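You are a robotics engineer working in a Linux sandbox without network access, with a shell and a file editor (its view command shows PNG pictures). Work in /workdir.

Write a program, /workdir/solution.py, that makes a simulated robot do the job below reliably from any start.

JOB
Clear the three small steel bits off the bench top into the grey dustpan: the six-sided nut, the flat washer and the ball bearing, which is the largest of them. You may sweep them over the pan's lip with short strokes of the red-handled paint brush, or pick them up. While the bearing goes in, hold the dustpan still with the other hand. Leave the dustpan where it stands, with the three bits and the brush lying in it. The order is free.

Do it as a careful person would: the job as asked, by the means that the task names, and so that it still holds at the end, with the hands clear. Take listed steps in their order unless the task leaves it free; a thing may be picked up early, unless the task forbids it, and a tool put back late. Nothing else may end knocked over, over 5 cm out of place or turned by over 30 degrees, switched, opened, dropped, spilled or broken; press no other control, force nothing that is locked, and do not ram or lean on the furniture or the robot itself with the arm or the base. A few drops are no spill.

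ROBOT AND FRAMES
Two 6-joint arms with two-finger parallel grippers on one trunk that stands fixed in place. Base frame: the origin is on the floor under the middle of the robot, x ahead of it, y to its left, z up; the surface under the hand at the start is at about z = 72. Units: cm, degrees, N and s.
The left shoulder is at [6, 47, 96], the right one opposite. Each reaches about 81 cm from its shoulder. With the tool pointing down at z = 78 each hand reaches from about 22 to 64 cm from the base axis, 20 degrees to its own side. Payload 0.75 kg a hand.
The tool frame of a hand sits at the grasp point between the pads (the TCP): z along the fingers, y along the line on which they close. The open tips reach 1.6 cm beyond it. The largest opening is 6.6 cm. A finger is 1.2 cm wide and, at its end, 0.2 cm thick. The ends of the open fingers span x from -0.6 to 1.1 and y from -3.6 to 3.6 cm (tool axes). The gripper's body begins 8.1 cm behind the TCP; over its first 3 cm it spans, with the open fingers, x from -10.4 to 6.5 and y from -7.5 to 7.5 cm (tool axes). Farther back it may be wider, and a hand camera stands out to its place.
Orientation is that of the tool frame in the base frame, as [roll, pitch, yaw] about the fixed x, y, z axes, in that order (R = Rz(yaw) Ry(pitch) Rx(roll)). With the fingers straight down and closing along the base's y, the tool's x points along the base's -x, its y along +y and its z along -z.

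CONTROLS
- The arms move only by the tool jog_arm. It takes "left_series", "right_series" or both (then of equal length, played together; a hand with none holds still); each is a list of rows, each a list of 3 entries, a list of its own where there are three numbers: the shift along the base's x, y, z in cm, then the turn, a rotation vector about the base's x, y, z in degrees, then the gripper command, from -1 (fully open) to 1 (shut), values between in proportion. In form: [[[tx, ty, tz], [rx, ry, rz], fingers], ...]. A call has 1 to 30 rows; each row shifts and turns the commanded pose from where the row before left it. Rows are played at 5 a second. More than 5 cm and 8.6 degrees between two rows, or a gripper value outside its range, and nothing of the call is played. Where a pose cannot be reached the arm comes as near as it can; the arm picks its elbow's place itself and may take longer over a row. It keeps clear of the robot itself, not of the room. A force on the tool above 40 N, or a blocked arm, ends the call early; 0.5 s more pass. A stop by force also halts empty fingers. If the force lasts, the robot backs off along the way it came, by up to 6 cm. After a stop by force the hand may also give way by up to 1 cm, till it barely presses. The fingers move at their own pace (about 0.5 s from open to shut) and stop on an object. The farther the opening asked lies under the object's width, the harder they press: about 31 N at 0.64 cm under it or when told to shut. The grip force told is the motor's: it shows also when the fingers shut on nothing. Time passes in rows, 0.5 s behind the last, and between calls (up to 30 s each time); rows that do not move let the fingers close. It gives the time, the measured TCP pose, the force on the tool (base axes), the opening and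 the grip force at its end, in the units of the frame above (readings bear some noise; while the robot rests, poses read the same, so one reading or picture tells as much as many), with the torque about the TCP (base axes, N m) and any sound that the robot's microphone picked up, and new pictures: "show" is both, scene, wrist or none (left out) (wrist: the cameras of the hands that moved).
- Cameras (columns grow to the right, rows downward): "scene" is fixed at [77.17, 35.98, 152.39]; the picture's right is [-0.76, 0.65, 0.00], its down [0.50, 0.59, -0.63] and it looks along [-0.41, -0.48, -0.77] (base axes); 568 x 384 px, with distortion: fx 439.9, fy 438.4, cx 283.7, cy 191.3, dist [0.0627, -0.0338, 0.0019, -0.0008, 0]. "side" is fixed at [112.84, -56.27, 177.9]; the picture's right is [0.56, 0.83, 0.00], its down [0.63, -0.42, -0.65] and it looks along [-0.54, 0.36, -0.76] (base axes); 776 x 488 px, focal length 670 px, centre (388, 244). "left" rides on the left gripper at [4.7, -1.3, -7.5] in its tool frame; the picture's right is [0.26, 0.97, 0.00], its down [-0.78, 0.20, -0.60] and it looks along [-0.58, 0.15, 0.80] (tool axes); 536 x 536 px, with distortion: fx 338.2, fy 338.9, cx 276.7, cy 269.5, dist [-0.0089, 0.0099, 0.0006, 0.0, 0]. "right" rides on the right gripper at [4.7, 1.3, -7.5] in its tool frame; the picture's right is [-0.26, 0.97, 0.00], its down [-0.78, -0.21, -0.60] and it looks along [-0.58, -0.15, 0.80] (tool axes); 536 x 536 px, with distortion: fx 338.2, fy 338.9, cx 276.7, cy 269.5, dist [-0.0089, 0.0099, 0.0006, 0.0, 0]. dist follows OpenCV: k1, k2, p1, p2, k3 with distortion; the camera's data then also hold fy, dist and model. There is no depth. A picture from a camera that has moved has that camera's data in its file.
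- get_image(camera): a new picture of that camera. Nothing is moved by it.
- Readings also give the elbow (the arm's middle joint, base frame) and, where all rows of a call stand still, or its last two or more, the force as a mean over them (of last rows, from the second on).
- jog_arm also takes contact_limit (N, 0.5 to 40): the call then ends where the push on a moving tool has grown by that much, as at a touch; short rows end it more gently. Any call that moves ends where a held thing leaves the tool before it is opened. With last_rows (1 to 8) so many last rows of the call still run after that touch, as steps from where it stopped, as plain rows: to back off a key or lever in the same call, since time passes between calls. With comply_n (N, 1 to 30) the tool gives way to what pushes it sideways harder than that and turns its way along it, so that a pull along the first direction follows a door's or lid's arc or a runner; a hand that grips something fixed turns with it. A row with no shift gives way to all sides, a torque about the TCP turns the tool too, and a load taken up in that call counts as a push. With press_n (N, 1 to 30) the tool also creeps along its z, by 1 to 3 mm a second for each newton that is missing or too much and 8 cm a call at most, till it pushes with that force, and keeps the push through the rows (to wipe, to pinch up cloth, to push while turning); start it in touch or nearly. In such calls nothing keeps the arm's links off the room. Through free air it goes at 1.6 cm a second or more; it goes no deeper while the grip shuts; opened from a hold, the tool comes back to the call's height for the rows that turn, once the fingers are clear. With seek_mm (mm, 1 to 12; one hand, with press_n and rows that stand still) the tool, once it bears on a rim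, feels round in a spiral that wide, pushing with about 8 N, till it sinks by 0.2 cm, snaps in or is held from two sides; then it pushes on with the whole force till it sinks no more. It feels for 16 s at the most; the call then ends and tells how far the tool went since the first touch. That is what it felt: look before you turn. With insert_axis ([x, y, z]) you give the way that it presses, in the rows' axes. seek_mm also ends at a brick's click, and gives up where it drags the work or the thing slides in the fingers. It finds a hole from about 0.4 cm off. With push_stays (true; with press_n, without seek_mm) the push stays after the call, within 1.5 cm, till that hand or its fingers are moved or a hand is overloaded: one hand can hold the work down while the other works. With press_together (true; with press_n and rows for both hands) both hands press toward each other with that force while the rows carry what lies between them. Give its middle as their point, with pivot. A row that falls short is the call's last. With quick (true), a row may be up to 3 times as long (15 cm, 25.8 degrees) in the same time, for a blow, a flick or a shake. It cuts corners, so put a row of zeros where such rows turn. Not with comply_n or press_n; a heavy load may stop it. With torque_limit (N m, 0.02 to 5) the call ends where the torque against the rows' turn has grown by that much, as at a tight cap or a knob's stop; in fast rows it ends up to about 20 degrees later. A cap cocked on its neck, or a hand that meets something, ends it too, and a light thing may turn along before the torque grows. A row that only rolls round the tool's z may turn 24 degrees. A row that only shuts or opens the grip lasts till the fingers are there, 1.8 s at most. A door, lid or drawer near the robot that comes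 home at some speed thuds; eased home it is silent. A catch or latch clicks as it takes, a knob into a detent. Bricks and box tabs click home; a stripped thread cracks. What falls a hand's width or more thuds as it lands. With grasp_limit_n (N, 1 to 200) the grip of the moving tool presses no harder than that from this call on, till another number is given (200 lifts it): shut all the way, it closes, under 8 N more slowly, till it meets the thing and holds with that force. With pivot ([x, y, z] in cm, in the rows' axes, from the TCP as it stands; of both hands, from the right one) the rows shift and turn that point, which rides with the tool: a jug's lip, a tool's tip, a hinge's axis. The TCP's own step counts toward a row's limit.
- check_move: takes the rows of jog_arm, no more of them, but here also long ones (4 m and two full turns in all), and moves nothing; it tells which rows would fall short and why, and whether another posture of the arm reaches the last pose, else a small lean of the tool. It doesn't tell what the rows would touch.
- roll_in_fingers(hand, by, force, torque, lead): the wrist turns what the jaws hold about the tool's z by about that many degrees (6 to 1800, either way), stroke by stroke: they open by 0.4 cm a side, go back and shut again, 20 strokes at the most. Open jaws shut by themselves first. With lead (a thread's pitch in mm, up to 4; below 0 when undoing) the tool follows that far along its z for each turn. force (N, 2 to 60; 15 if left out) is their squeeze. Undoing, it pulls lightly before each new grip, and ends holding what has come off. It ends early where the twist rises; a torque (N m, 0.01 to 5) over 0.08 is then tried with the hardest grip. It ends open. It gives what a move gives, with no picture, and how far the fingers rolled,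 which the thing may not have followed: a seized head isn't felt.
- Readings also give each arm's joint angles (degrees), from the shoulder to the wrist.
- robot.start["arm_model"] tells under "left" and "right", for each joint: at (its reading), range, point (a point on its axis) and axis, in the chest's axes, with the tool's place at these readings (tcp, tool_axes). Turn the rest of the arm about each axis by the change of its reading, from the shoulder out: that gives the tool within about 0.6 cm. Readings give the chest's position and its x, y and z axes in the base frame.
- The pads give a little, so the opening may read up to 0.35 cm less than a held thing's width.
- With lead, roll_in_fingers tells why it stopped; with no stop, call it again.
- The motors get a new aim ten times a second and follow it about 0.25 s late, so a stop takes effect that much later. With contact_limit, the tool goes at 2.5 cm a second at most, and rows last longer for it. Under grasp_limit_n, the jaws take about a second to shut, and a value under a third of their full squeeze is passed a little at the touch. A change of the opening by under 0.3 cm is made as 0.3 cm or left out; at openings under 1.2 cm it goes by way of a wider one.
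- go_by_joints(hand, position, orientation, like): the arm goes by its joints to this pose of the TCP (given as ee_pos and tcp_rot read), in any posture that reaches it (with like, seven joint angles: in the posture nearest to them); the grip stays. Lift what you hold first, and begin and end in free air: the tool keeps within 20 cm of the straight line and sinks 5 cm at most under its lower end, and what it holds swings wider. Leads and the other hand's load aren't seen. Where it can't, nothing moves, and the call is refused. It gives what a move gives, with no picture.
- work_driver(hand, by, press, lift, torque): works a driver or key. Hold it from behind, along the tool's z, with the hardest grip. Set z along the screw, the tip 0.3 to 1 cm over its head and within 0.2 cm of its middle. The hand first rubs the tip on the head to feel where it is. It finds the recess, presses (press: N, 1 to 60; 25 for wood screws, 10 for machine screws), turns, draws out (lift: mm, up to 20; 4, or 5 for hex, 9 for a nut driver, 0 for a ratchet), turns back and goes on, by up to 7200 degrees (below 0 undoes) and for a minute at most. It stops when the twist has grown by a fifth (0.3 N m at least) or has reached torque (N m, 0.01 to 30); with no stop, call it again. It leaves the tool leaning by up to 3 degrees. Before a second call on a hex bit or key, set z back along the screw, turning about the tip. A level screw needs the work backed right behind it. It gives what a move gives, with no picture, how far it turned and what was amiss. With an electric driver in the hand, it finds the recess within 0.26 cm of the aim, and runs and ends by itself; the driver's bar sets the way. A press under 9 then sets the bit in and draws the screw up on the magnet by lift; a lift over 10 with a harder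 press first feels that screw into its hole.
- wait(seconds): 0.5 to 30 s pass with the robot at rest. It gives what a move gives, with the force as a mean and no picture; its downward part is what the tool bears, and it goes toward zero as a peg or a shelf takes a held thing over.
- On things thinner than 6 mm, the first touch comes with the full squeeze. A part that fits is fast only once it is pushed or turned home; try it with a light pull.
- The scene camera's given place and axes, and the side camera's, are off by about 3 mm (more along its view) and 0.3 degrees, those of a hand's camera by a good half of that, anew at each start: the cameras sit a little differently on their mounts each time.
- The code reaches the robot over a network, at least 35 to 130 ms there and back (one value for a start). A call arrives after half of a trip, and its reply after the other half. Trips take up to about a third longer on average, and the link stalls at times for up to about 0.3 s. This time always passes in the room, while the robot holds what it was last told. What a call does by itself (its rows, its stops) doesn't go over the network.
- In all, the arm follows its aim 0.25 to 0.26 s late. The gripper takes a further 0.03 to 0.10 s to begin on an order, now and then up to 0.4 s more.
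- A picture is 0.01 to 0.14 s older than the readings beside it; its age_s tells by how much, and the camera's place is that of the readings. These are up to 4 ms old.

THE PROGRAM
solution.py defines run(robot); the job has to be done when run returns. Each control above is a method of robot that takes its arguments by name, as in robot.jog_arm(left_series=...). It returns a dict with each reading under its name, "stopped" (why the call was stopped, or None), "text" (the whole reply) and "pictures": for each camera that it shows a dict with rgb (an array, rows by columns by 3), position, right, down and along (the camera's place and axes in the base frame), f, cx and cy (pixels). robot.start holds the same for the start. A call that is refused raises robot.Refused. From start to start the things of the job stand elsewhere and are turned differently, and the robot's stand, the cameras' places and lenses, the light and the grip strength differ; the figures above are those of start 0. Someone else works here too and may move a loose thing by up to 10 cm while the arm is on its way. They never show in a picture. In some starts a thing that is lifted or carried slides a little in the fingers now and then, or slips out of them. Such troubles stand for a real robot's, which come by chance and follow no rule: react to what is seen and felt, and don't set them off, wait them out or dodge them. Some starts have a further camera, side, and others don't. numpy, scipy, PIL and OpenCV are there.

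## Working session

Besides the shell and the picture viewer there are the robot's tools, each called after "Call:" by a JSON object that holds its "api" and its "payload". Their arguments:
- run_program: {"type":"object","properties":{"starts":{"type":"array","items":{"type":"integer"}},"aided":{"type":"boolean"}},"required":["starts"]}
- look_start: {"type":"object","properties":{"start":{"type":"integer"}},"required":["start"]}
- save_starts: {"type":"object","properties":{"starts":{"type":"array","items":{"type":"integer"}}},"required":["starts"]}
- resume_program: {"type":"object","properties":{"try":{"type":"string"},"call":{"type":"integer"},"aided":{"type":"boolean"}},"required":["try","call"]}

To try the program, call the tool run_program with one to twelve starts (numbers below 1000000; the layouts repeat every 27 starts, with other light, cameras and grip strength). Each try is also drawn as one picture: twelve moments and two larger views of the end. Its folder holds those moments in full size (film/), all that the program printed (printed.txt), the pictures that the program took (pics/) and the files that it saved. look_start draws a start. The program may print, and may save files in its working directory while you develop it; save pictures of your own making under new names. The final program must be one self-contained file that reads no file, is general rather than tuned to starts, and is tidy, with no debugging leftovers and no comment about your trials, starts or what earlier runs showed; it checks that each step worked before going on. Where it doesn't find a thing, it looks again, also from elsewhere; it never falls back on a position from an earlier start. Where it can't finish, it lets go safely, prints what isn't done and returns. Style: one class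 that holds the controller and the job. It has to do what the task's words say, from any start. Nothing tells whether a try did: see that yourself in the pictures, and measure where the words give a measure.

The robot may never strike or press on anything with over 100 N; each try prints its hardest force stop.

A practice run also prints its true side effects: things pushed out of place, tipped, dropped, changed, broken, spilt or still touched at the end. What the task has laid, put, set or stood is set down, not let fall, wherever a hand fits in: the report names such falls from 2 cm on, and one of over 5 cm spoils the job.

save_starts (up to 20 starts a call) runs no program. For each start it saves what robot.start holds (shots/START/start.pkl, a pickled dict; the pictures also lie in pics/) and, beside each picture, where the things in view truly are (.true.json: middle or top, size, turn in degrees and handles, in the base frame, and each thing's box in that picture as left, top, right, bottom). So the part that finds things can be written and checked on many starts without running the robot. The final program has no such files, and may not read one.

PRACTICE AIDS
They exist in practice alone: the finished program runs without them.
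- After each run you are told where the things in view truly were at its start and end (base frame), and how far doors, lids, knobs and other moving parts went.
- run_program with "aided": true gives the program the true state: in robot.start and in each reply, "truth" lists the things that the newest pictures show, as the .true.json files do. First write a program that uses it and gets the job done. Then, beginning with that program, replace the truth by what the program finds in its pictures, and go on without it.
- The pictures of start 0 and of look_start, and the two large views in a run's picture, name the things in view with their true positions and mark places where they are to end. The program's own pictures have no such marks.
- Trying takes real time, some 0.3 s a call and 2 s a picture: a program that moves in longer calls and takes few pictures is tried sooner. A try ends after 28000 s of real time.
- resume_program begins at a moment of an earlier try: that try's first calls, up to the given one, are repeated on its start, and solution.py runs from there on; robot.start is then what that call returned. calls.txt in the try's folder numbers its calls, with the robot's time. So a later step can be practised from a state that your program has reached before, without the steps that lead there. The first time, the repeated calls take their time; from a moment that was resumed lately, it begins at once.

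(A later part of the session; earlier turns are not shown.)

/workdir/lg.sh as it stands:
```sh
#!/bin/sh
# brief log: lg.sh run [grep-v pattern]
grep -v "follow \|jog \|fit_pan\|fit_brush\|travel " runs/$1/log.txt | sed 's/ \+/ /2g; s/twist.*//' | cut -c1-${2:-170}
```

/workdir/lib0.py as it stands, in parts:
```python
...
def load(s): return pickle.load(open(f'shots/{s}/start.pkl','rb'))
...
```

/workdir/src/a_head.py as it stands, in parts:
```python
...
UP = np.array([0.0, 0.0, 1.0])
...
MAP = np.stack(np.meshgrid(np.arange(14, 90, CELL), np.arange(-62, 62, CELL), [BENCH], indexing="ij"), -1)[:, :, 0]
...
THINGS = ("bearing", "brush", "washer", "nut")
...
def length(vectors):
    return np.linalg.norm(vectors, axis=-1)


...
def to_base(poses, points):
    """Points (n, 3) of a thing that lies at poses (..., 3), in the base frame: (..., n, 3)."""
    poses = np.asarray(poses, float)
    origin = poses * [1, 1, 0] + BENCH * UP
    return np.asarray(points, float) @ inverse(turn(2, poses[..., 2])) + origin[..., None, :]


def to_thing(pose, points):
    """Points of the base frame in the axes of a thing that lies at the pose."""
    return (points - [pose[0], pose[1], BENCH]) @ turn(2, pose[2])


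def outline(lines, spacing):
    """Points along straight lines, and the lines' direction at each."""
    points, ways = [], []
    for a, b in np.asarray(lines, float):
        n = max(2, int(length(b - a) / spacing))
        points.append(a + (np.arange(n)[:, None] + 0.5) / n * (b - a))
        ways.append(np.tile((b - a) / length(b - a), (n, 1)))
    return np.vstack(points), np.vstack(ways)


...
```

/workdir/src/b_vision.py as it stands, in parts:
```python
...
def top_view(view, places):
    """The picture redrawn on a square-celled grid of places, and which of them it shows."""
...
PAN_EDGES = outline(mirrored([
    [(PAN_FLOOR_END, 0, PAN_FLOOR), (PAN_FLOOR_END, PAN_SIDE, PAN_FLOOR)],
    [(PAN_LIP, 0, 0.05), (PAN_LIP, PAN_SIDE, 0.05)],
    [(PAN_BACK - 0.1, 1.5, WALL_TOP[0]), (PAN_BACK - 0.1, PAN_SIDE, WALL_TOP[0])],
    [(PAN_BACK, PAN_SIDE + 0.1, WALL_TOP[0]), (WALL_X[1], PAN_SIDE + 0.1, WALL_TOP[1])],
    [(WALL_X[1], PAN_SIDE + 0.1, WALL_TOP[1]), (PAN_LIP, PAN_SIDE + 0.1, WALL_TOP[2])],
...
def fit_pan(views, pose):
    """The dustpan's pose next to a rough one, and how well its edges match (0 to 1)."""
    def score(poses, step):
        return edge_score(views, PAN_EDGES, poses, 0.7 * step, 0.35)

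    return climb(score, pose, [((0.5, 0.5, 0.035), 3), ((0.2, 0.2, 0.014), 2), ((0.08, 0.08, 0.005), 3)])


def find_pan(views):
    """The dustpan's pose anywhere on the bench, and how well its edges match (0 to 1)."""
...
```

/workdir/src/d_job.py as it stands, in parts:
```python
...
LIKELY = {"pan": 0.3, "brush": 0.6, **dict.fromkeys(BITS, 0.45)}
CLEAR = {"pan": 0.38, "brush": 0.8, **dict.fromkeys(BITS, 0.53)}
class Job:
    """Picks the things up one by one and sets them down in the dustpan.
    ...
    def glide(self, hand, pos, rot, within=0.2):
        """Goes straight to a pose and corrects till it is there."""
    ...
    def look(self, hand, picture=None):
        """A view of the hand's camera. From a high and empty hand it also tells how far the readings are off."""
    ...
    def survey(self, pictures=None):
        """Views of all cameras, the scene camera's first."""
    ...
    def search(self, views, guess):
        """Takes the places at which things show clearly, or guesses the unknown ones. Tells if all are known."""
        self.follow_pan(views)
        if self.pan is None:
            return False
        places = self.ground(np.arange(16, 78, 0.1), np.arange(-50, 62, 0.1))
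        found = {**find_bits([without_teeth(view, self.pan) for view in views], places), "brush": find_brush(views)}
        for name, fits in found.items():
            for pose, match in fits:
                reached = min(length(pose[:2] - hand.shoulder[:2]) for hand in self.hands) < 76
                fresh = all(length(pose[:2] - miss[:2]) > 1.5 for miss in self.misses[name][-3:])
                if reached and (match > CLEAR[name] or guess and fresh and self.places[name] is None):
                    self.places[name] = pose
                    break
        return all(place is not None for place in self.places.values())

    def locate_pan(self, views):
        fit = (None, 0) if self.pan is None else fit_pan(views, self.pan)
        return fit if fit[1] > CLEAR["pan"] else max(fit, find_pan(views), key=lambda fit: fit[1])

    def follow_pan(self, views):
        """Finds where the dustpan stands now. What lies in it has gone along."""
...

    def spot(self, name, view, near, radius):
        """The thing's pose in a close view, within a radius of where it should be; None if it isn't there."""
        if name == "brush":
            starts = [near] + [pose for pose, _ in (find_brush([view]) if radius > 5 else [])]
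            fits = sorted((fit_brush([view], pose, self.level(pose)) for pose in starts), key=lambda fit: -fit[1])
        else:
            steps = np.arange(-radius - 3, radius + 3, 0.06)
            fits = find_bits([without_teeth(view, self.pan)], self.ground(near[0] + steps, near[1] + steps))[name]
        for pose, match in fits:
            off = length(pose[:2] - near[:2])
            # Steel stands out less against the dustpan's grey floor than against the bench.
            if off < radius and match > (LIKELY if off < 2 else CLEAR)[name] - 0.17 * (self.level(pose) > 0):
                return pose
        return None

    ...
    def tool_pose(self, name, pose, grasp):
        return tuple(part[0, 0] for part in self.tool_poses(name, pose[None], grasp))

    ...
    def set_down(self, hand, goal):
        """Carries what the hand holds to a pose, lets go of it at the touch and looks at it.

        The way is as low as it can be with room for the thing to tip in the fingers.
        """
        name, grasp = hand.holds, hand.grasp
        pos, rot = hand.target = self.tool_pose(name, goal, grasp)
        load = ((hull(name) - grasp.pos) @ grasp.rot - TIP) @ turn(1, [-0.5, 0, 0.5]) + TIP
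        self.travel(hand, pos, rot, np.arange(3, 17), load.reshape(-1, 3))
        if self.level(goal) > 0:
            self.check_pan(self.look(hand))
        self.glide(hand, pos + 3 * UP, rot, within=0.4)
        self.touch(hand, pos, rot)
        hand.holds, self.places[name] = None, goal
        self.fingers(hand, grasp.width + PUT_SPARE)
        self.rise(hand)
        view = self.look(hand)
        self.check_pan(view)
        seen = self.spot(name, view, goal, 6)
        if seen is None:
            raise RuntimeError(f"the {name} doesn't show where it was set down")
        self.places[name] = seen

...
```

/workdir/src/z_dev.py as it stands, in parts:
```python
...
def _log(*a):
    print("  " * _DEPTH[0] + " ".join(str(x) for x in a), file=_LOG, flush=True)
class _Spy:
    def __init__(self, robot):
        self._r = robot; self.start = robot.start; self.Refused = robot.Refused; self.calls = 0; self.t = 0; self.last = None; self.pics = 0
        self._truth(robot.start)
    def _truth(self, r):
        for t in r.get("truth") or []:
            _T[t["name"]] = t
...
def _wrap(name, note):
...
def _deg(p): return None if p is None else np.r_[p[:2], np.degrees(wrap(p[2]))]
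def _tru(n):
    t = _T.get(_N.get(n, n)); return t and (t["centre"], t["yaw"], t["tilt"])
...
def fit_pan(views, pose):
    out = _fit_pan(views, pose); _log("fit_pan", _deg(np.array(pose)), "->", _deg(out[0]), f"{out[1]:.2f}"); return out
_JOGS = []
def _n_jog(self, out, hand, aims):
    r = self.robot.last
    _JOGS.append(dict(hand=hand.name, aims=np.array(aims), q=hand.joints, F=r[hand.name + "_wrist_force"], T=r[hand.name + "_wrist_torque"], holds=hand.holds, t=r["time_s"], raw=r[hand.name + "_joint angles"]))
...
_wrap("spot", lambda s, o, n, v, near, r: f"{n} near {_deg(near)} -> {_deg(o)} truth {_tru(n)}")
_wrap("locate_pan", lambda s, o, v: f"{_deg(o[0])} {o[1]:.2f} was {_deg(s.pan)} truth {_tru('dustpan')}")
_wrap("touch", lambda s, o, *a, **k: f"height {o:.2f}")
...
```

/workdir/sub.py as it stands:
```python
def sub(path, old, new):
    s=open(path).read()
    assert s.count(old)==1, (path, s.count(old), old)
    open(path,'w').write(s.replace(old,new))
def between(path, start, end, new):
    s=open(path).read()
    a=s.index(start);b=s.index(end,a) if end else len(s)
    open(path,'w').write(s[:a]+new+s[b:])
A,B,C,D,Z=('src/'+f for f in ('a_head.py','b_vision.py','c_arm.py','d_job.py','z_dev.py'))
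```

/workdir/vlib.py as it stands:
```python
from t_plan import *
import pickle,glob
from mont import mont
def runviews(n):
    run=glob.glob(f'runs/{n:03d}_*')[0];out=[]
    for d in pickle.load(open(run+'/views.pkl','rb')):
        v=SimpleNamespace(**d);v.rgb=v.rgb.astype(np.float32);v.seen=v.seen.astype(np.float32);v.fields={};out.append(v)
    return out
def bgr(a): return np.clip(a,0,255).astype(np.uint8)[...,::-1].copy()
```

```bash
cd /workdir && python3 - <<'E'
from sub import *
sub(A,'''def outline(lines, spacing):''','''def carried(pose, before, after):
    """Where a thing at the pose gets to when what it lies on moves from one pose to another."""
    place = to_base(after, to_thing(before, to_base(pose, np.zeros((1, 3)))))[0]
    return np.r_[place[:2], pose[2] + after[2] - before[2]]


def outline(lines, spacing):''')
between(D,'    def locate_pan(self, views):','    def spot(self','''    def follow_pan(self, views, least):
        """Takes the dustpan's pose from the views if it matches that well. What lies in it has gone along."""
        pose, match = (None, 0) if self.pan is None else fit_pan(views, self.pan)
        if match < CLEAR["pan"]:
            pose, match = max((pose, match), find_pan(views), key=lambda fit: fit[1])
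        if match > least:
            for name in filter(self.lies_in_pan, THINGS):
                self.places[name] = carried(self.places[name], self.pan, pose)
            if self.brush_goal is not None:
                self.brush_goal = carried(self.brush_goal, self.pan, pose)
            self.pan = pose

    def check_pan(self, view):
        """Makes sure, with a hand's view and the fixed cameras, that the dustpan stands about where it stood."""
        before = to_base(self.pan, PAN_EDGES[0])
        self.follow_pan([view, *map(self.look_fixed, self.fixed)], CLEAR["pan"])
        if length(to_base(self.pan, PAN_EDGES[0]) - before).max() > 2:
            raise RuntimeError("the dustpan has been moved")

''')
sub(D,"        self.follow_pan(views)\n","        self.follow_pan(views, LIKELY[\"pan\"])\n")
sub(D,'''            self.check_pan(self.look(hand))
        self.glide(hand, pos + 3 * UP''','''            before = self.pan
            self.check_pan(self.look(hand))
            goal = carried(goal, before, self.pan)
            pos, rot = self.tool_pose(name, goal, grasp)
        self.glide(hand, pos + 3 * UP''')
sub(Z,'''_wrap("locate_pan", lambda s, o, v: f"{_deg(o[0])} {o[1]:.2f} was {_deg(s.pan)} truth {_tru('dustpan')}")''',
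'''_follow_pan = Job.follow_pan
_BEST = [None]
def _follow2(self, views, least):
    was = self.pan; _BEST[0] = (None, 0); _follow_pan(self, views, least)
    _log(f"locate_pan {_deg(_BEST[0][0])} {_BEST[0][1]:.2f} was {_deg(was)} truth {_tru('dustpan')}")
Job.follow_pan = _follow2''')
sub(Z,'''f"{out[1]:.2f}"); return out
_JOGS''','''f"{out[1]:.2f}")
    if _BEST[0] and out[1] > _BEST[0][1]: _BEST[0] = out
    return out
_JOGS''')
sub(Z,'''        self._truth(robot.start)
''','''        self._truth(robot.start)
        if _NOSIDE: self.start = {**robot.start, "pictures": {k: v for k, v in robot.start["pictures"].items() if k != "side"}}
''')
sub(Z,'_T = {}\n','_T = {}\n_NOSIDE = False\n')
E
cat > build.sh <<'E'
#!/bin/sh
cd /workdir
cat src/a_head.py src/b_vision.py src/c_arm.py src/d_job.py > solution.py
[ "$1" = dev ] && cat src/z_dev.py >> solution.py
[ "$2" = noside ] && sed -i 's/^_NOSIDE = False/_NOSIDE = True/' solution.py
python3 -m py_compile solution.py && wc -l solution.py
E
./build.sh dev noside; grep -n "_NOSIDE" solution.py; python3 -c "
for L in (5,7,9,10,11,12,14,15,16,17,18,20,21,22,23,24,25,26): print(L, L+108, end=' | ')"
```

```text
1360 solution.py
1262:_NOSIDE = True
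1271:        if _NOSIDE: self.start = {**robot.start, "pictures": {k: v for k, v in robot.start["pictures"].items() if k != "side"}}
5 113 | 7 115 | 9 117 | 10 118 | 11 119 | 12 120 | 14 122 | 15 123 | 16 124 | 17 125 | 18 126 | 20 128 | 21 129 | 22 130 | 23 131 | 24 132 | 25 133 | 26 134 | 
```

Call:
{"api": "run_program", "payload": {"starts": [113,118,124,126,131,134], "aided": true}}

```text
start 113: the program ran to its end; ended at 229 s after 186 calls; force stops 0; side effects: none; picture: runs/010_start113/film.png
truly, at the start (base frame, cm): nut middle [46.6, 19.2, 72.4], turned 156.0 degrees; dustpan middle [36.1, -3.3, 75.2], turned 79.0 degrees; washer middle [52.6, 19.7, 72.1], turned 125.0 degrees; spare bearing middle [26.4, 28.0, 72.5], turned 91.0 degrees; paint brush middle [61.1, -14.3, 72.8], turned -100.0 degrees; burnt copper hank middle [48.8, -39.7, 72.9], turned -55.0 degrees; burnt copper hank middle [54.2, -41.8, 72.9], turned -102.0 degrees; copper scrap tray middle [51.8, -44.0, 73.7], turned -88.0 degrees; burnt copper hank middle [49.9, -45.4, 72.9], turned -160.0 degrees; varnish tin lid middle [80.8, -18.0, 80.7], turned -110.0 degrees
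truly, at the end (base frame, cm): nut middle [39.8, 6.4, 72.8], turned 98.0 degrees; dustpan middle [36.1, -3.4, 75.2], turned 80.0 degrees; washer middle [34.9, 6.8, 72.6], turned 126.0 degrees; spare bearing middle [29.5, 6.1, 73.0], turned 123.0 degrees; paint brush middle [39.8, 2.6, 73.2], turned -154.0 degrees; burnt copper hank middle [48.8, -39.7, 72.9], turned -55.0 degrees; burnt copper hank middle [49.9, -45.4, 72.9], turned -160.0 degrees; copper scrap tray middle [51.8, -44.0, 73.7], turned -88.0 degrees; burnt copper hank middle [54.2, -41.8, 72.9], turned -102.0 degrees; burnt copper hank middle [53.9, -49.0, 72.9], turned -32.0 degrees; kitchen scale tare button middle [66.7, -50.0, 73.9], slid to -0.0 (shut 0.0, open 0.2)
truly, parts that move: kitchen scale tare button slides from 0 (shut) to 2 (open) mm: -0 at the start, -0 to -0 on the way, -0 at the end; tape drawer slides from 0 (shut) to 320 (open) mm: 0 at the start, 0 to 0 on the way, 0 at the end; pliers handle turns from 0 (shut) to 32 (open) degrees: -0 at the start, -0 to -0 on the way, -0 at the end
The bits and the brush lie in the dustpan.
calls 186 pictures 36 t 227.8

start 118: the program ran to its end; ended at 210 s after 147 calls; force stops 0; side effects: none; picture: runs/010_start118/film.png
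truly, at the start (base frame, cm): nut middle [38.6, 36.2, 72.4], turned -102.0 degrees; dustpan middle [51.2, 6.9, 75.2], turned 7.0 degrees; washer middle [35.1, 26.3, 72.1], turned 76.0 degrees; spare bearing middle [29.6, 31.0, 72.5], turned -20.0 degrees; paint brush middle [55.3, -19.1, 72.8], turned -179.0 degrees; burnt copper hank middle [52.5, -34.1, 72.9], turned -55.0 degrees
truly, at the end (base frame, cm): nut middle [60.1, 13.5, 72.8], turned 71.0 degrees; dustpan middle [51.1, 7.3, 75.2], turned 7.0 degrees; washer middle [51.5, 10.5, 72.5], turned -26.0 degrees; spare bearing middle [54.7, 14.4, 72.9], turned 110.0 degrees; paint brush middle [55.3, -19.1, 72.8], turned -179.0 degrees; burnt copper hank middle [52.5, -34.1, 72.9], turned -55.0 degrees; burnt copper hank middle [53.6, -39.8, 72.9], turned -160.0 degrees; copper scrap tray middle [55.5, -38.4, 73.7], turned -88.0 degrees; burnt copper hank middle [57.6, -43.4, 72.9], turned -32.0 degrees; burnt copper hank middle [57.9, -36.2, 72.9], turned -102.0 degrees; taped screwdriver middle [70.6, 53.2, 72.9], turned 21.0 degrees
truly, parts that move: kitchen scale tare button slides from 0 (shut) to 2 (open) mm: -0 at the start, -0 to -0 on the way, -0 at the end; pliers handle turns from 0 (shut) to 32 (open) degrees: -0 at the start, -0 to -0 on the way, -0 at the end
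Setback: no hand can take the brush to the dustpan.
Setback: no hand can take the brush to the dustpan.
Setback: no hand can take the brush to the dustpan.
Setback: no hand can take the brush to the dustpan.
Setback: no hand can take the brush to the dustpan.
Setback: no hand can take the brush to the dustpan.
Setback: the washer isn't under the hand any more.
Setback: the nut doesn't show where it was set down.
Setback: no hand can take the brush to the dustpan.
Setback: no hand can take the brush to the dustpan.
Setback: no hand can take the brush to the dustpan.
Setback: no hand can take the brush to the dustpan.
Setback: no hand can take the brush to the dustpan.
Setback: no hand can take the brush to the dustpan.
Not in the dustpan: brush.
calls 147 pictures 38 t 193.6

start 124: the program ran to its end; ended at 354 s after 269 calls; force stops 0; side effects: none; picture: runs/010_start124/film.png
truly, at the start (base frame, cm): nut middle [37.1, 38.1, 72.4], turned -82.0 degrees; dustpan middle [59.9, 11.6, 75.2], turned 172.0 degrees; washer middle [49.1, 47.8, 72.1], turned 173.0 degrees; spare bearing middle [41.9, 40.9, 72.5], turned -16.0 degrees; paint brush middle [49.3, -12.4, 72.8], turned -16.0 degrees; burnt copper hank middle [57.5, -25.9, 72.9], turned -55.0 degrees
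truly, at the end (base frame, cm): nut middle [50.1, 14.4, 72.8], turned 12.0 degrees; dustpan middle [59.7, 10.7, 75.2], turned 172.0 degrees; washer middle [49.4, 11.9, 72.6], turned 142.0 degrees; spare bearing middle [51.6, 17.6, 73.0], turned -32.0 degrees; paint brush middle [53.8, 10.1, 73.2], turned 45.0 degrees; burnt copper hank middle [58.6, -31.6, 72.9], turned -160.0 degrees; burnt copper hank middle [57.5, -25.9, 72.9], turned -55.0 degrees; copper scrap tray middle [60.5, -30.2, 73.7], turned -88.0 degrees; burnt copper hank middle [62.6, -35.2, 72.9], turned -32.0 degrees; burnt copper hank middle [62.9, -28.0, 72.9], turned -102.0 degrees
truly, parts that move: parts drawer slides from 0 (shut) to 320 (open) mm: 0 at the start, 0 to 0 on the way, 0 at the end; tool drawer slides from 0 (shut) to 320 (open) mm: 0 at the start, 0 to 0 on the way, 0 at the end; pliers handle turns from 0 (shut) to 32 (open) degrees: -0 at the start, -0 to -0 on the way, -0 at the end; kitchen scale tare button slides from 0 (shut) to 2 (open) mm: -0 at the start, -0 to -0 on the way, -0 at the end
Setback: the fingers missed the pan.
Setback: the fingers missed the pan.
Setback: the fingers missed the pan.
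Setback: the fingers missed the pan.
Setback: the fingers missed the pan.
Setback: there is no room to put the brush down.
The bits and the brush lie in the dustpan.
calls 269 pictures 51 t 353.5

start 126: the program ran to its end; ended at 354 s after 265 calls; force stops 0; side effects: none; picture: runs/010_start126/film.png
truly, at the start (base frame, cm): nut middle [48.7, 25.1, 72.4], turned -25.0 degrees; dustpan middle [43.6, -2.0, 75.2], turned -87.0 degrees; washer middle [40.9, 23.9, 72.1], turned -23.0 degrees; spare bearing middle [23.5, 23.2, 72.5], turned 54.0 degrees; paint brush middle [48.7, -28.0, 72.8], turned -3.0 degrees
truly, at the end (base frame, cm): nut middle [37.7, -7.3, 72.8], turned -12.0 degrees; dustpan middle [43.9, -2.3, 75.2], turned -87.0 degrees; washer middle [39.8, -4.4, 72.5], turned 109.0 degrees; spare bearing middle [53.7, -9.7, 73.0], turned -62.0 degrees; paint brush middle [44.1, -8.5, 73.2], turned 33.0 degrees; burnt copper hank middle [52.5, -41.4, 72.9], turned -55.0 degrees; burnt copper hank middle [53.6, -47.1, 72.9], turned -160.0 degrees; copper scrap tray middle [55.5, -45.7, 73.7], turned -88.0 degrees; burnt copper hank middle [57.9, -43.5, 72.9], turned -102.0 degrees; burnt copper hank middle [57.6, -50.7, 72.9], turned -32.0 degrees; taped screwdriver middle [70.6, 53.2, 72.9], turned 21.0 degrees
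truly, parts that move: tape drawer slides from 0 (shut) to 320 (open) mm: 0 at the start, 0 to 0 on the way, 0 at the end; pliers handle turns from 0 (shut) to 32 (open) degrees: -0 at the start, -0 to -0 on the way, -0 at the end
Setback: no hand can take the bearing to the dustpan.
Setback: the right hand's move ended early (out of reach).
Setback: no hand can take the bearing to the dustpan.
Setback: no hand can take the bearing to the dustpan.
The bits and the brush lie in the dustpan.
calls 265 pictures 50 t 353.2

start 131: the program ran to its end; ended at 236 s after 192 calls; force stops 0; side effects: none; picture: runs/010_start131/film.png
truly, at the start (base frame, cm): nut middle [32.1, 24.9, 72.4], turned 131.0 degrees; dustpan middle [42.1, 3.9, 75.2], turned 92.0 degrees; washer middle [44.7, 25.0, 72.1], turned -139.0 degrees; spare bearing middle [36.2, 44.9, 72.5], turned 99.0 degrees; paint brush middle [60.2, -19.3, 72.8], turned 89.0 degrees
truly, at the end (base frame, cm): nut middle [39.7, 14.3, 72.8], turned 131.0 degrees; dustpan middle [42.2, 3.9, 75.2], turned 93.0 degrees; washer middle [42.4, 3.3, 72.5], turned -16.0 degrees; spare bearing middle [35.1, 11.8, 73.0], turned 74.0 degrees; paint brush middle [41.1, 10.2, 73.2], turned 32.0 degrees; burnt copper hank middle [52.5, -36.2, 72.9], turned -55.0 degrees; burnt copper hank middle [53.6, -41.9, 72.9], turned -160.0 degrees; copper scrap tray middle [55.5, -40.5, 73.7], turned -88.0 degrees; burnt copper hank middle [57.9, -38.3, 72.9], turned -102.0 degrees; burnt copper hank middle [57.6, -45.5, 72.9], turned -32.0 degrees; taped screwdriver middle [70.6, 48.2, 72.9], turned 21.0 degrees
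truly, parts that move: tool drawer slides from 0 (shut) to 320 (open) mm: 0 at the start, 0 to 0 on the way, 0 at the end; pliers handle turns from 0 (shut) to 32 (open) degrees: -0 at the start, -0 to -0 on the way, -0 at the end; kitchen scale tare button slides from 0 (shut) to 2 (open) mm: -0 at the start, -0 to -0 on the way, -0 at the end
The bits and the brush lie in the dustpan.
calls 192 pictures 37 t 235.2

start 134: the program ran to its end; ended at 223 s after 171 calls; force stops 0; side effects: none; picture: runs/010_start134/film.png
truly, at the start (base frame, cm): nut middle [30.9, 31.8, 72.4], turned -170.0 degrees; dustpan middle [44.7, 9.6, 75.2], turned -21.0 degrees; washer middle [44.6, 37.9, 72.1], turned -97.0 degrees; spare bearing middle [35.5, 42.0, 72.5], turned 138.0 degrees; paint brush middle [59.7, -17.5, 72.8], turned -163.0 degrees; burnt copper hank middle [52.5, -31.1, 72.9], turned -55.0 degrees
truly, at the end (base frame, cm): nut middle [51.0, 17.3, 72.8], turned 121.0 degrees; dustpan middle [44.6, 9.3, 75.2], turned -21.0 degrees; washer middle [44.9, 10.5, 72.5], turned -95.0 degrees; spare bearing middle [48.7, 14.0, 72.9], turned 116.0 degrees; paint brush middle [51.1, 7.1, 73.3], turned -147.0 degrees; burnt copper hank middle [52.5, -31.1, 72.9], turned -55.0 degrees; burnt copper hank middle [53.6, -36.8, 72.9], turned -160.0 degrees; copper scrap tray middle [55.5, -35.4, 73.7], turned -88.0 degrees; burnt copper hank middle [57.6, -40.4, 72.9], turned -32.0 degrees; burnt copper hank middle [57.9, -33.2, 72.9], turned -102.0 degrees; kitchen scale tare button middle [70.4, -41.4, 73.9], slid to -0.0 (shut 0.0, open 0.2); taped screwdriver middle [70.6, 53.2, 72.9], turned 21.0 degrees
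truly, parts that move: kitchen scale tare button slides from 0 (shut) to 2 (open) mm: -0 at the start, -0 to -0 on the way, -0 at the end; pliers handle turns from 0 (shut) to 32 (open) degrees: -0 at the start, -0 to -0 on the way, -0 at the end
The bits and the brush lie in the dustpan.
calls 171 pictures 36 t 222.3
```

```bash
cd /workdir && ./lg.sh 010_start124 200 | sed -n 1,75p | grep -v "^ *bits"; echo ------; ./lg.sh 010_start126 200 | sed -n 1,60p | grep -v "^ *bits"
```

```text
look #0 l z102.4 reg shift [-0.03 -0.62 0.1 ] 
look #1 r z96.7 reg shift [ 0.17 -0.42 -0.1 ] 
look #2 l z96.7 reg shift [ 0.02 -0.5 0.06] 
look #3 r z97.7 reg shift [ 0.67 -0.36 0.05] 
> search [call 5 t=6.0]
  locate_pan [ 60.2 11.22 172.81] 0.59 was None truth ([59.9, 11.6, 75.2], 172.0, 0)
search pan [ 60.2 11.22 172.81] ([59.9, 11.6, 75.2], 172.0, 0) be [41.9 40.6 0. ] br [ 49.1 -12.7 -16.1] wa [49.1 47.6 0. ] nu [37.2 37.8 0. ]
plan brush right cost 30.0 direct True tilt 40 w2.3 yaw -16 goal [7. 2.]
plan brush right cost 30.0 direct True tilt 40 w2.3 yaw -16 goal [7. 2.]
plan bearing left cost 32.7 direct True tilt 0 w3.5 yaw 350 goal [ 8.1 -8.4]
plan bearing left cost 23.5 direct True tilt 0 w3.5 yaw 350 goal [ 8.1 -8.4]
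> put_away bearing [call 5 t=6.0]
  > sight bearing [call 5 t=6.0]
    plan bearing left cost 23.5 direct True tilt 0 w3.5 yaw 350 goal [ 8.1 -8.4]
    > hold_pan [call 5 t=6.0]
      look #4 r z85.1 reg shift [ 0.89 -0.55 -0.79] 
      locate_pan [ 60.12 11.52 172.01] 0.54 was [ 60.2 11.22 172.81] truth ([59.9, 11.6, 75.2], 172.0, 0)
      fingers r 0.0 -> 0.0 at [45.15 1.27 74.46] F[-14.3, -25.0, 5.4] 25.8
      ! hold_pan the fingers missed the pan
    ! sight the fingers missed the pan
  ! put_away the fingers missed the pan
  fingers r 2.4 -> 2.39 at [45.18 1.23 74.43] F[-7.1, -11.7, 5.0] 0.1
> put_away bearing [call 15 t=41.1]
  > sight bearing [call 15 t=41.1]
    plan bearing left cost 24.1 direct True tilt 0 w3.5 yaw 350 goal [ 8.1 -8.4]
    > hold_pan [call 15 t=41.1]
      look #5 r z87.0 reg shift [ 0.41 -0.65 -1.02] 
      locate_pan [ 60.32 11.32 172.81] 0.58 was [ 60.12 11.52 172.01] truth ([59.9, 11.6, 75.2], 172.0, 0)
      fingers r 0.0 -> 0.0 at [45.93 0.92 74.71] F[-17.1, -27.0, 4.3] 25.6
      ! hold_pan the fingers missed the pan
    ! sight the fingers missed the pan
  ! put_away the fingers missed the pan
  fingers r 2.4 -> 2.39 at [45.94 0.9 74.69] F[-16.6, -27.2, 4.4] 0.0
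> put_away bearing [call 26 t=60.6]
  > sight bearing [call 26 t=60.6]
    plan bearing left cost 26.7 direct True tilt 0 w3.5 yaw 350 goal [ 8.1 -8.4]
    > hold_pan [call 26 t=60.6]
      look #6 r z87.3 reg shift [ 1.09 -0.78 -0.84] 
      locate_pan [ 59.94 11.4 172.81] 0.55 was [ 60.32 11.32 172.81] truth ([59.9, 11.6, 75.2], 172.0, 0)
      fingers r 0.0 -> 0.0 at [45.27 1.18 74.45] F[-15.2, -26.7, 5.0] 25.6
      ! hold_pan the fingers missed the pan
    ! sight the fingers missed the pan
  ! put_away the fingers missed the pan
  fingers r 2.4 -> 2.39 at [45.31 1.22 74.5 ] F[-14.5, -25.7, 5.0] 0.1
> put_away bearing [call 37 t=80.4]
  > sight bearing [call 37 t=80.4]
    plan bearing left cost 30.0 direct True tilt 0 w3.5 yaw 350 goal [ 8.1 -8.4]
    > hold_pan [call 37 t=80.4]
      look #7 r z88.1 reg shift [ 1.06 -0.75 -0.88] 
      locate_pan [ 60.06 11.4 172.81] 0.55 was [ 59.94 11.4 172.81] truth ([59.9, 11.6, 75.2], 172.0, 0)
      fingers r 0.0 -> 0.0 at [45.13 1.07 74.4 ] F[-15.9, -24.3, 5.2] 25.6
      ! hold_pan the fingers missed the pan
    ! sight the fingers missed the pan
  ! put_away the fingers missed the pan
  fingers r 2.4 -> 2.39 at [45.14 1.09 74.41] F[-16.0, -24.8, 5.2] 0.0
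> put_away bearing [call 46 t=93.1]
  > sight bearing [call 46 t=93.1]
    plan bearing left cost 31.3 direct True tilt 0 w3.5 yaw 350 goal [ 8.1 -8.4]
    > hold_pan [call 46 t=93.1]
      look #8 r z87.1 reg shift [ 0.38 -0.61 -0.96] 
      locate_pan [ 60.34 11.32 172.86] 0.58 was [ 60.06 11.4 172.81] truth ([59.9, 11.6, 75.2], 172.0, 0)
      fingers r 0.0 -> 0.0 at [45.77 0.87 74.63] F[-16.7, -24.3, 5.5] 25.7
      ! hold_pan the fingers missed the pan
    ! sight the fingers missed the pan
  ! put_away the fingers missed the pan
  fingers r 2.4 -> 2.39 at [45.8 0.9 74.67] F[-17.0, -24.9, 5.2] 0.1
> put_away bearing [call 56 t=111.2]
  > sight bearing [call 56 t=111.2]
    plan bearing left cost 33.1 direct True tilt 0 w3.5 yaw 350 goal [ 8.1 -8.4]
    > hold_pan [call 56 t=111.2]
      look #9 r z86.9 reg shift [ 0.92 -0.7 -0.88] 
      locate_pan [ 59.96 11.4 172.86] 0.55 was [ 60.34 11.32 172.86] truth ([59.9, 11.6, 75.2], 172.0, 0)
      fingers r 0.0 -> 0.27 at [46.85 0.73 73.91] F[-0.8, -1.3, 0.4] 33.2
      grip pan [11.51 12.1 2.27] tilt 35 w 0.27
------
look #0 l z109.0 reg shift [-1.52 -0.53 0.48] 
look #1 r z102.8 reg shift [-0.66 -0.21 0.13] 
look #2 l z96.6 reg shift [-1.17 -0.66 0.17] 
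look #3 r z97.4 reg shift [-0.44 -0.5 0.19] 
> search [call 5 t=6.0]
  locate_pan [ 42.98 -2.12 -86.72] 0.50 was None truth ([43.6, -2.0, 75.2], -87.0, 0)
search pan [ 42.98 -2.12 -86.72] ([43.6, -2.0, 75.2], -87.0, 0) be [22.8 23.2 0. ] br [ 47.7 -27.95 -2.46] wa [40.2 23.9 0. ] nu [48.1 25.1 0. ]
plan brush right cost 0.9 direct True tilt 0 w2.3 yaw -2 goal [ 6. -1.]
plan brush right cost 0.9 direct True tilt 0 w2.3 yaw -2 goal [ 6. -1.]
plan bearing left cost 22.8 direct False tilt 20 w3.5 yaw 340 goal [-12.61 -8.27]
plan bearing left cost 22.6 direct False tilt 20 w3.5 yaw 340 goal [-12.61 -8.27]
> put_away bearing [call 5 t=6.0]
  > sight bearing [call 5 t=6.0]
    plan bearing left cost 22.6 direct False tilt 20 w3.5 yaw 340 goal [-12.61 -8.27]
    look #4 l z84.6 reg shift [-1.33 -0.63 0.26] 
    spot bearing near [22.8 23.2 0. ] -> [22.76 23.1 0. ] truth ([23.5, 23.2, 72.5], 54.0, 0)
  > pick bearing [call 7 t=26.9]
    look #5 l z76.2 - shift [-1.33 -0.63 0.26] 
    spot bearing near [22.76 23.1 0. ] -> [22.62 23.14 0. ] truth ([23.5, 23.2, 72.5], 54.0, 0)
    > touch [call 10 t=30.9]
    touch height 0.29
    look #6 l z73.6 - shift [-1.33 -0.63 -0.03] 
    spot bearing near [22.62 23.14 0. ] -> [22.54 23.12 0. ] truth ([23.5, 23.2, 72.5], 54.0, 0)
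    fingers l 0.0 -> 3.24 at [23.23 22.84 73.52] F[-4.7, 2.4, 7.8] 32.8
    grip bearing [0.74 0. 1.54] tilt 20 w 3.24
  choose_goal [ 34. 10. -100.] in pan [-12.61 -8.27]
  > set_down [call 20 t=39.4]
    > touch [call 24 t=47.4]
    touch height 0.33
    fingers l 4.7 -> 4.65 at [33.74 9.22 73.88] F[-8.2, 10.3, 10.4] 0.1
    look #7 l z84.0 reg shift [-1.28 0.02 -0.18] 
    locate_pan [ 43.18 -2.12 -86.43] 0.52 was [ 42.98 -2.12 -86.72] truth ([43.6, -2.0, 75.2], -87.0, 0)
    spot bearing near [ 34. 10. -100.] -> [33.88 10.42 0. ] truth ([34.6, 10.6, 72.5], -28.0, 0)
> put_away bearing [call 40 t=62.0]
  > sight bearing [call 40 t=62.0]
    plan bearing right cost 9.9 direct True tilt 25 w3.5 yaw 230 goal [9.3 7.2]
    > hold_pan [call 40 t=62.0]
      look #8 l z88.9 reg shift [-0.96 0.05 0.22] 
      locate_pan [ 43.3 -2.12 -85.63] 0.48 was [ 43.18 -2.12 -86.43] truth ([43.6, -2.0, 75.2], -87.0, 0)
      fingers l 0.0 -> 2.14 at [42.29 12.13 77.16] F[2.7, -0.7, 5.5] 33.2
      grip pan [-14.14 0. 5.07] tilt 0 w 2.14
    ! sight no hand can take the bearing to the dustpan
  ! put_away no hand can take the bearing to the dustpan
  fingers l 4.5 -> 4.55 at [42.26 12.13 77.11] F[2.3, -1.5, 4.1] 0.0
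> put_away bearing [call 49 t=74.9]
  > sight bearing [call 49 t=74.9]
    plan bearing right cost 10.1 direct True tilt 25 w3.5 yaw 230 goal [ 3.3 -7.2]
    > hold_pan [call 49 t=74.9]
      look #9 l z88.6 reg shift [-0.69 -0.27 0.37] 
      locate_pan [ 43.3 -2.12 -85.92] 0.53 was [ 43.3 -2.12 -85.63] truth ([43.6, -2.0, 75.2], -87.0, 0)
      fingers l 0.0 -> 2.16 at [42.36 12.68 77.12] F[-8.8, 7.5, 4.6] 33.0
      grip pan [-14.89 0. 5.08] tilt 5 w 2.16
    plan bearing right cost 21.2 direct True tilt 40 w3.5 yaw 220 goal [ 2.1 -6. ]
    look #10 r z83.7 reg shift [-1.02 0.01 -0.28] 
```

```bash
cd /workdir && cat mont.py; cat > t_flat2.py <<'E'
from vlib import *
import sys
ims=[]
for s in eval(sys.argv[1]):
    st=load(s)
    row=[]
    for side in (1,0):
        st2={**st,'pictures':{k:v for k,v in st['pictures'].items() if side or k!='side'}}
        J=Job(SimpleNamespace(start=st2));V=J.survey(st2['pictures'])
        top=top_view(V[0],MAP)[0]
        flat=cv2.morphologyEx(J.flat.astype(np.uint8),cv2.MORPH_CLOSE,np.ones((41,41)));bare=cv2.erode(flat,np.ones((25,25)))
        im=top.copy();im[J.flat]=im[J.flat]*0.6+[0,100,0];im[bare>0]=im[bare>0]*0.6+[0,0,100]
        row.append(bgr(im)[::-1,::-1])
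    ims.append(np.hstack(row))
cv2.imwrite('v/flat2.png',np.vstack(ims))
E
python3 t_flat2.py "(10,18,16)"
```

```text
import sys,cv2,numpy as np
def mont(files,out,cols,w=None,labels=None):
    ims=[cv2.imread(f) if isinstance(f,str) else f for f in files]
    if w: ims=[cv2.resize(i,(w,int(i.shape[0]*w/i.shape[1])),interpolation=cv2.INTER_AREA if w<i.shape[1] else cv2.INTER_CUBIC) for i in ims]
    H=max(i.shape[0] for i in ims);W=max(i.shape[1] for i in ims)
    rows=(len(ims)+cols-1)//cols
    M=np.zeros((rows*H,cols*W,3),np.uint8)
    for k,i in enumerate(ims):
        i=i.copy()
        if labels: cv2.putText(i,str(labels[k]),(4,16),0,0.55,(0,255,255),2)
        M[k//cols*H:k//cols*H+i.shape[0],k%cols*W:k%cols*W+i.shape[1]]=i
    cv2.imwrite(out,M)
```

View /workdir/v/flat2.png

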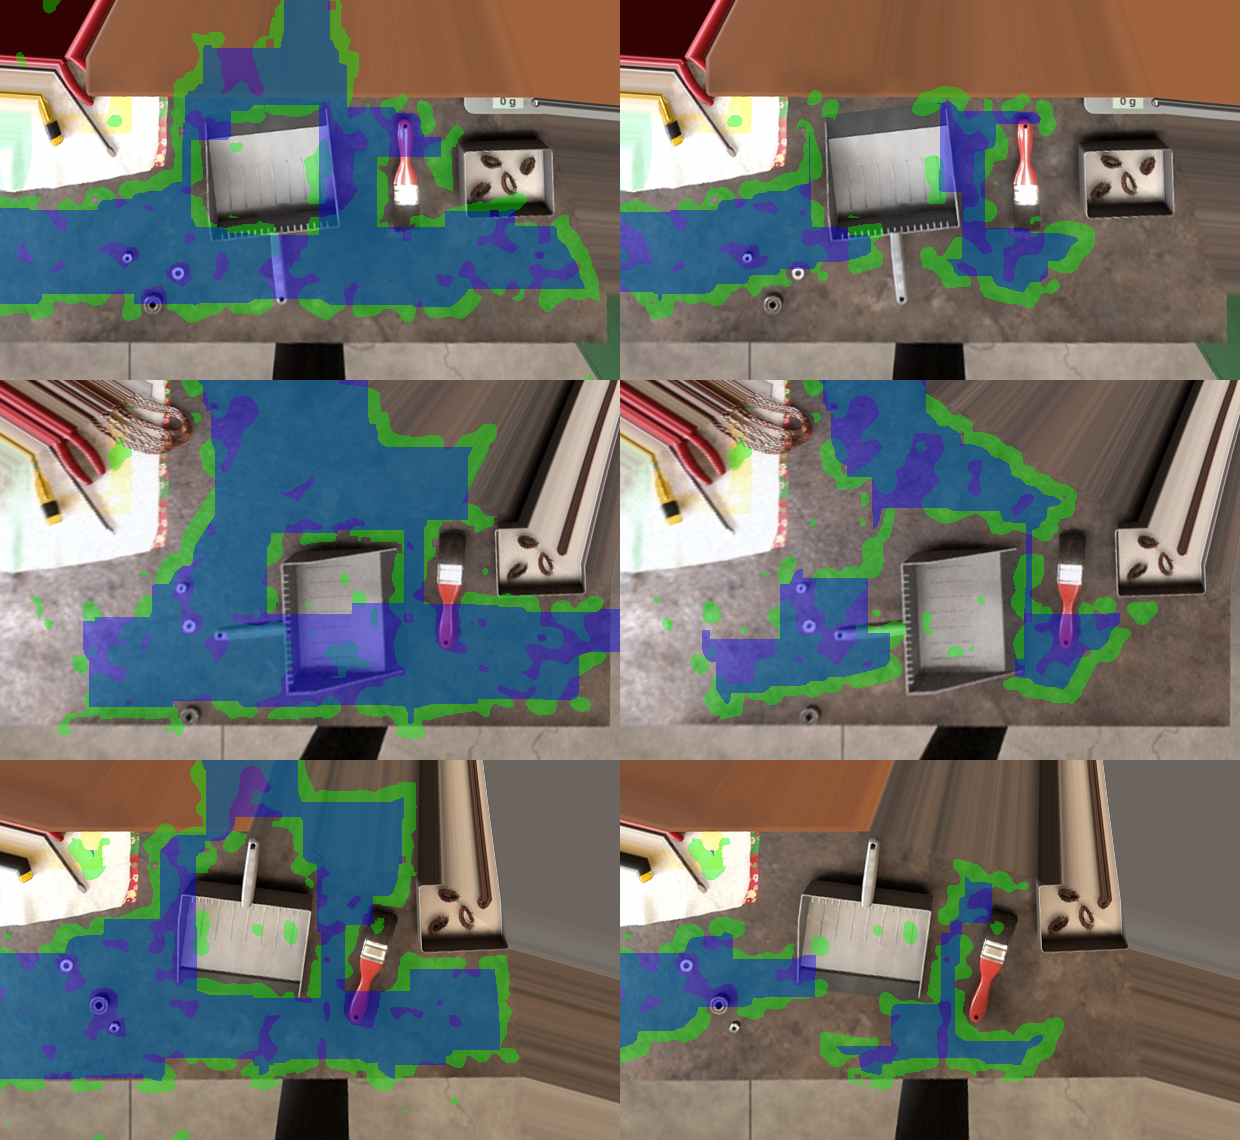

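```bash
cd /workdir && ls runs/010_start124/pics | head -12; cat runs/010_start124/pics/$(ls runs/010_start124/pics | grep json | head -1) | head -c 600; echo; cat lib0.py | head -30
```

```text
000_left.json
000_left.png
000_right.json
000_right.png
000_scene.json
000_scene.png
000_side.json
000_side.png
004_scene.json
004_scene.png
005_left.json
005_left.png
{"position": [30.32, 32.29, 110.0], "right": [-0.2541, 0.9672, 0.0064], "down": [0.7827, 0.2017, 0.5889], "along": [0.5682, 0.1546, -0.8082], "f": 338.2, "cx": 276.7, "cy": 269.5, "fy": 338.9, "dist": [-0.0089, 0.0099, 0.0006, 0.0, 0], "model": "radial", "age_s": 0.034}
import json,pickle,numpy as np,cv2
from scipy.spatial.transform import Rotation as Rot
def load(s): return pickle.load(open(f'shots/{s}/start.pkl','rb'))
def truth(s):
    T={}
    for c in ['scene','side','left','right']:
        try:
            for t in json.load(open(f'shots/{s}/pics/000_{c}.true.json'))['things']: T[t['name']]=t
        except FileNotFoundError: pass
    return T
def proj(p,P):
    R=np.array([p['right'],p['down'],p['along']]); q=(np.asarray(P,float)-p['position'])@R.T
    z=np.maximum(q[...,2],1e-3);x=q[...,0]/z;y=q[...,1]/z
    d=p.get('dist',np.zeros(5)); r2=np.minimum(x*x+y*y,2); k=1+d[0]*r2+d[1]*r2*r2
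    xd=x*k+2*d[2]*x*y+d[3]*(r2+2*x*x); yd=y*k+d[2]*(r2+2*y*y)+2*d[3]*x*y
    return np.stack([p['f']*xd+p['cx'],p.get('fy',p['f'])*yd+p['cy']],-1)
def ortho(p,x0,x1,y0,y1,res,z=72):
    xs=np.arange(x1,x0,-res);ys=np.arange(y1,y0,-res)
    X,Y=np.meshgrid(xs,ys,indexing='ij')
    uv=proj(p,np.stack([X,Y,np.full_like(X,z)],-1)).astype(np.float32)
    return cv2.remap(p['rgb'],uv[...,0],uv[...,1],cv2.INTER_CUBIC)
```

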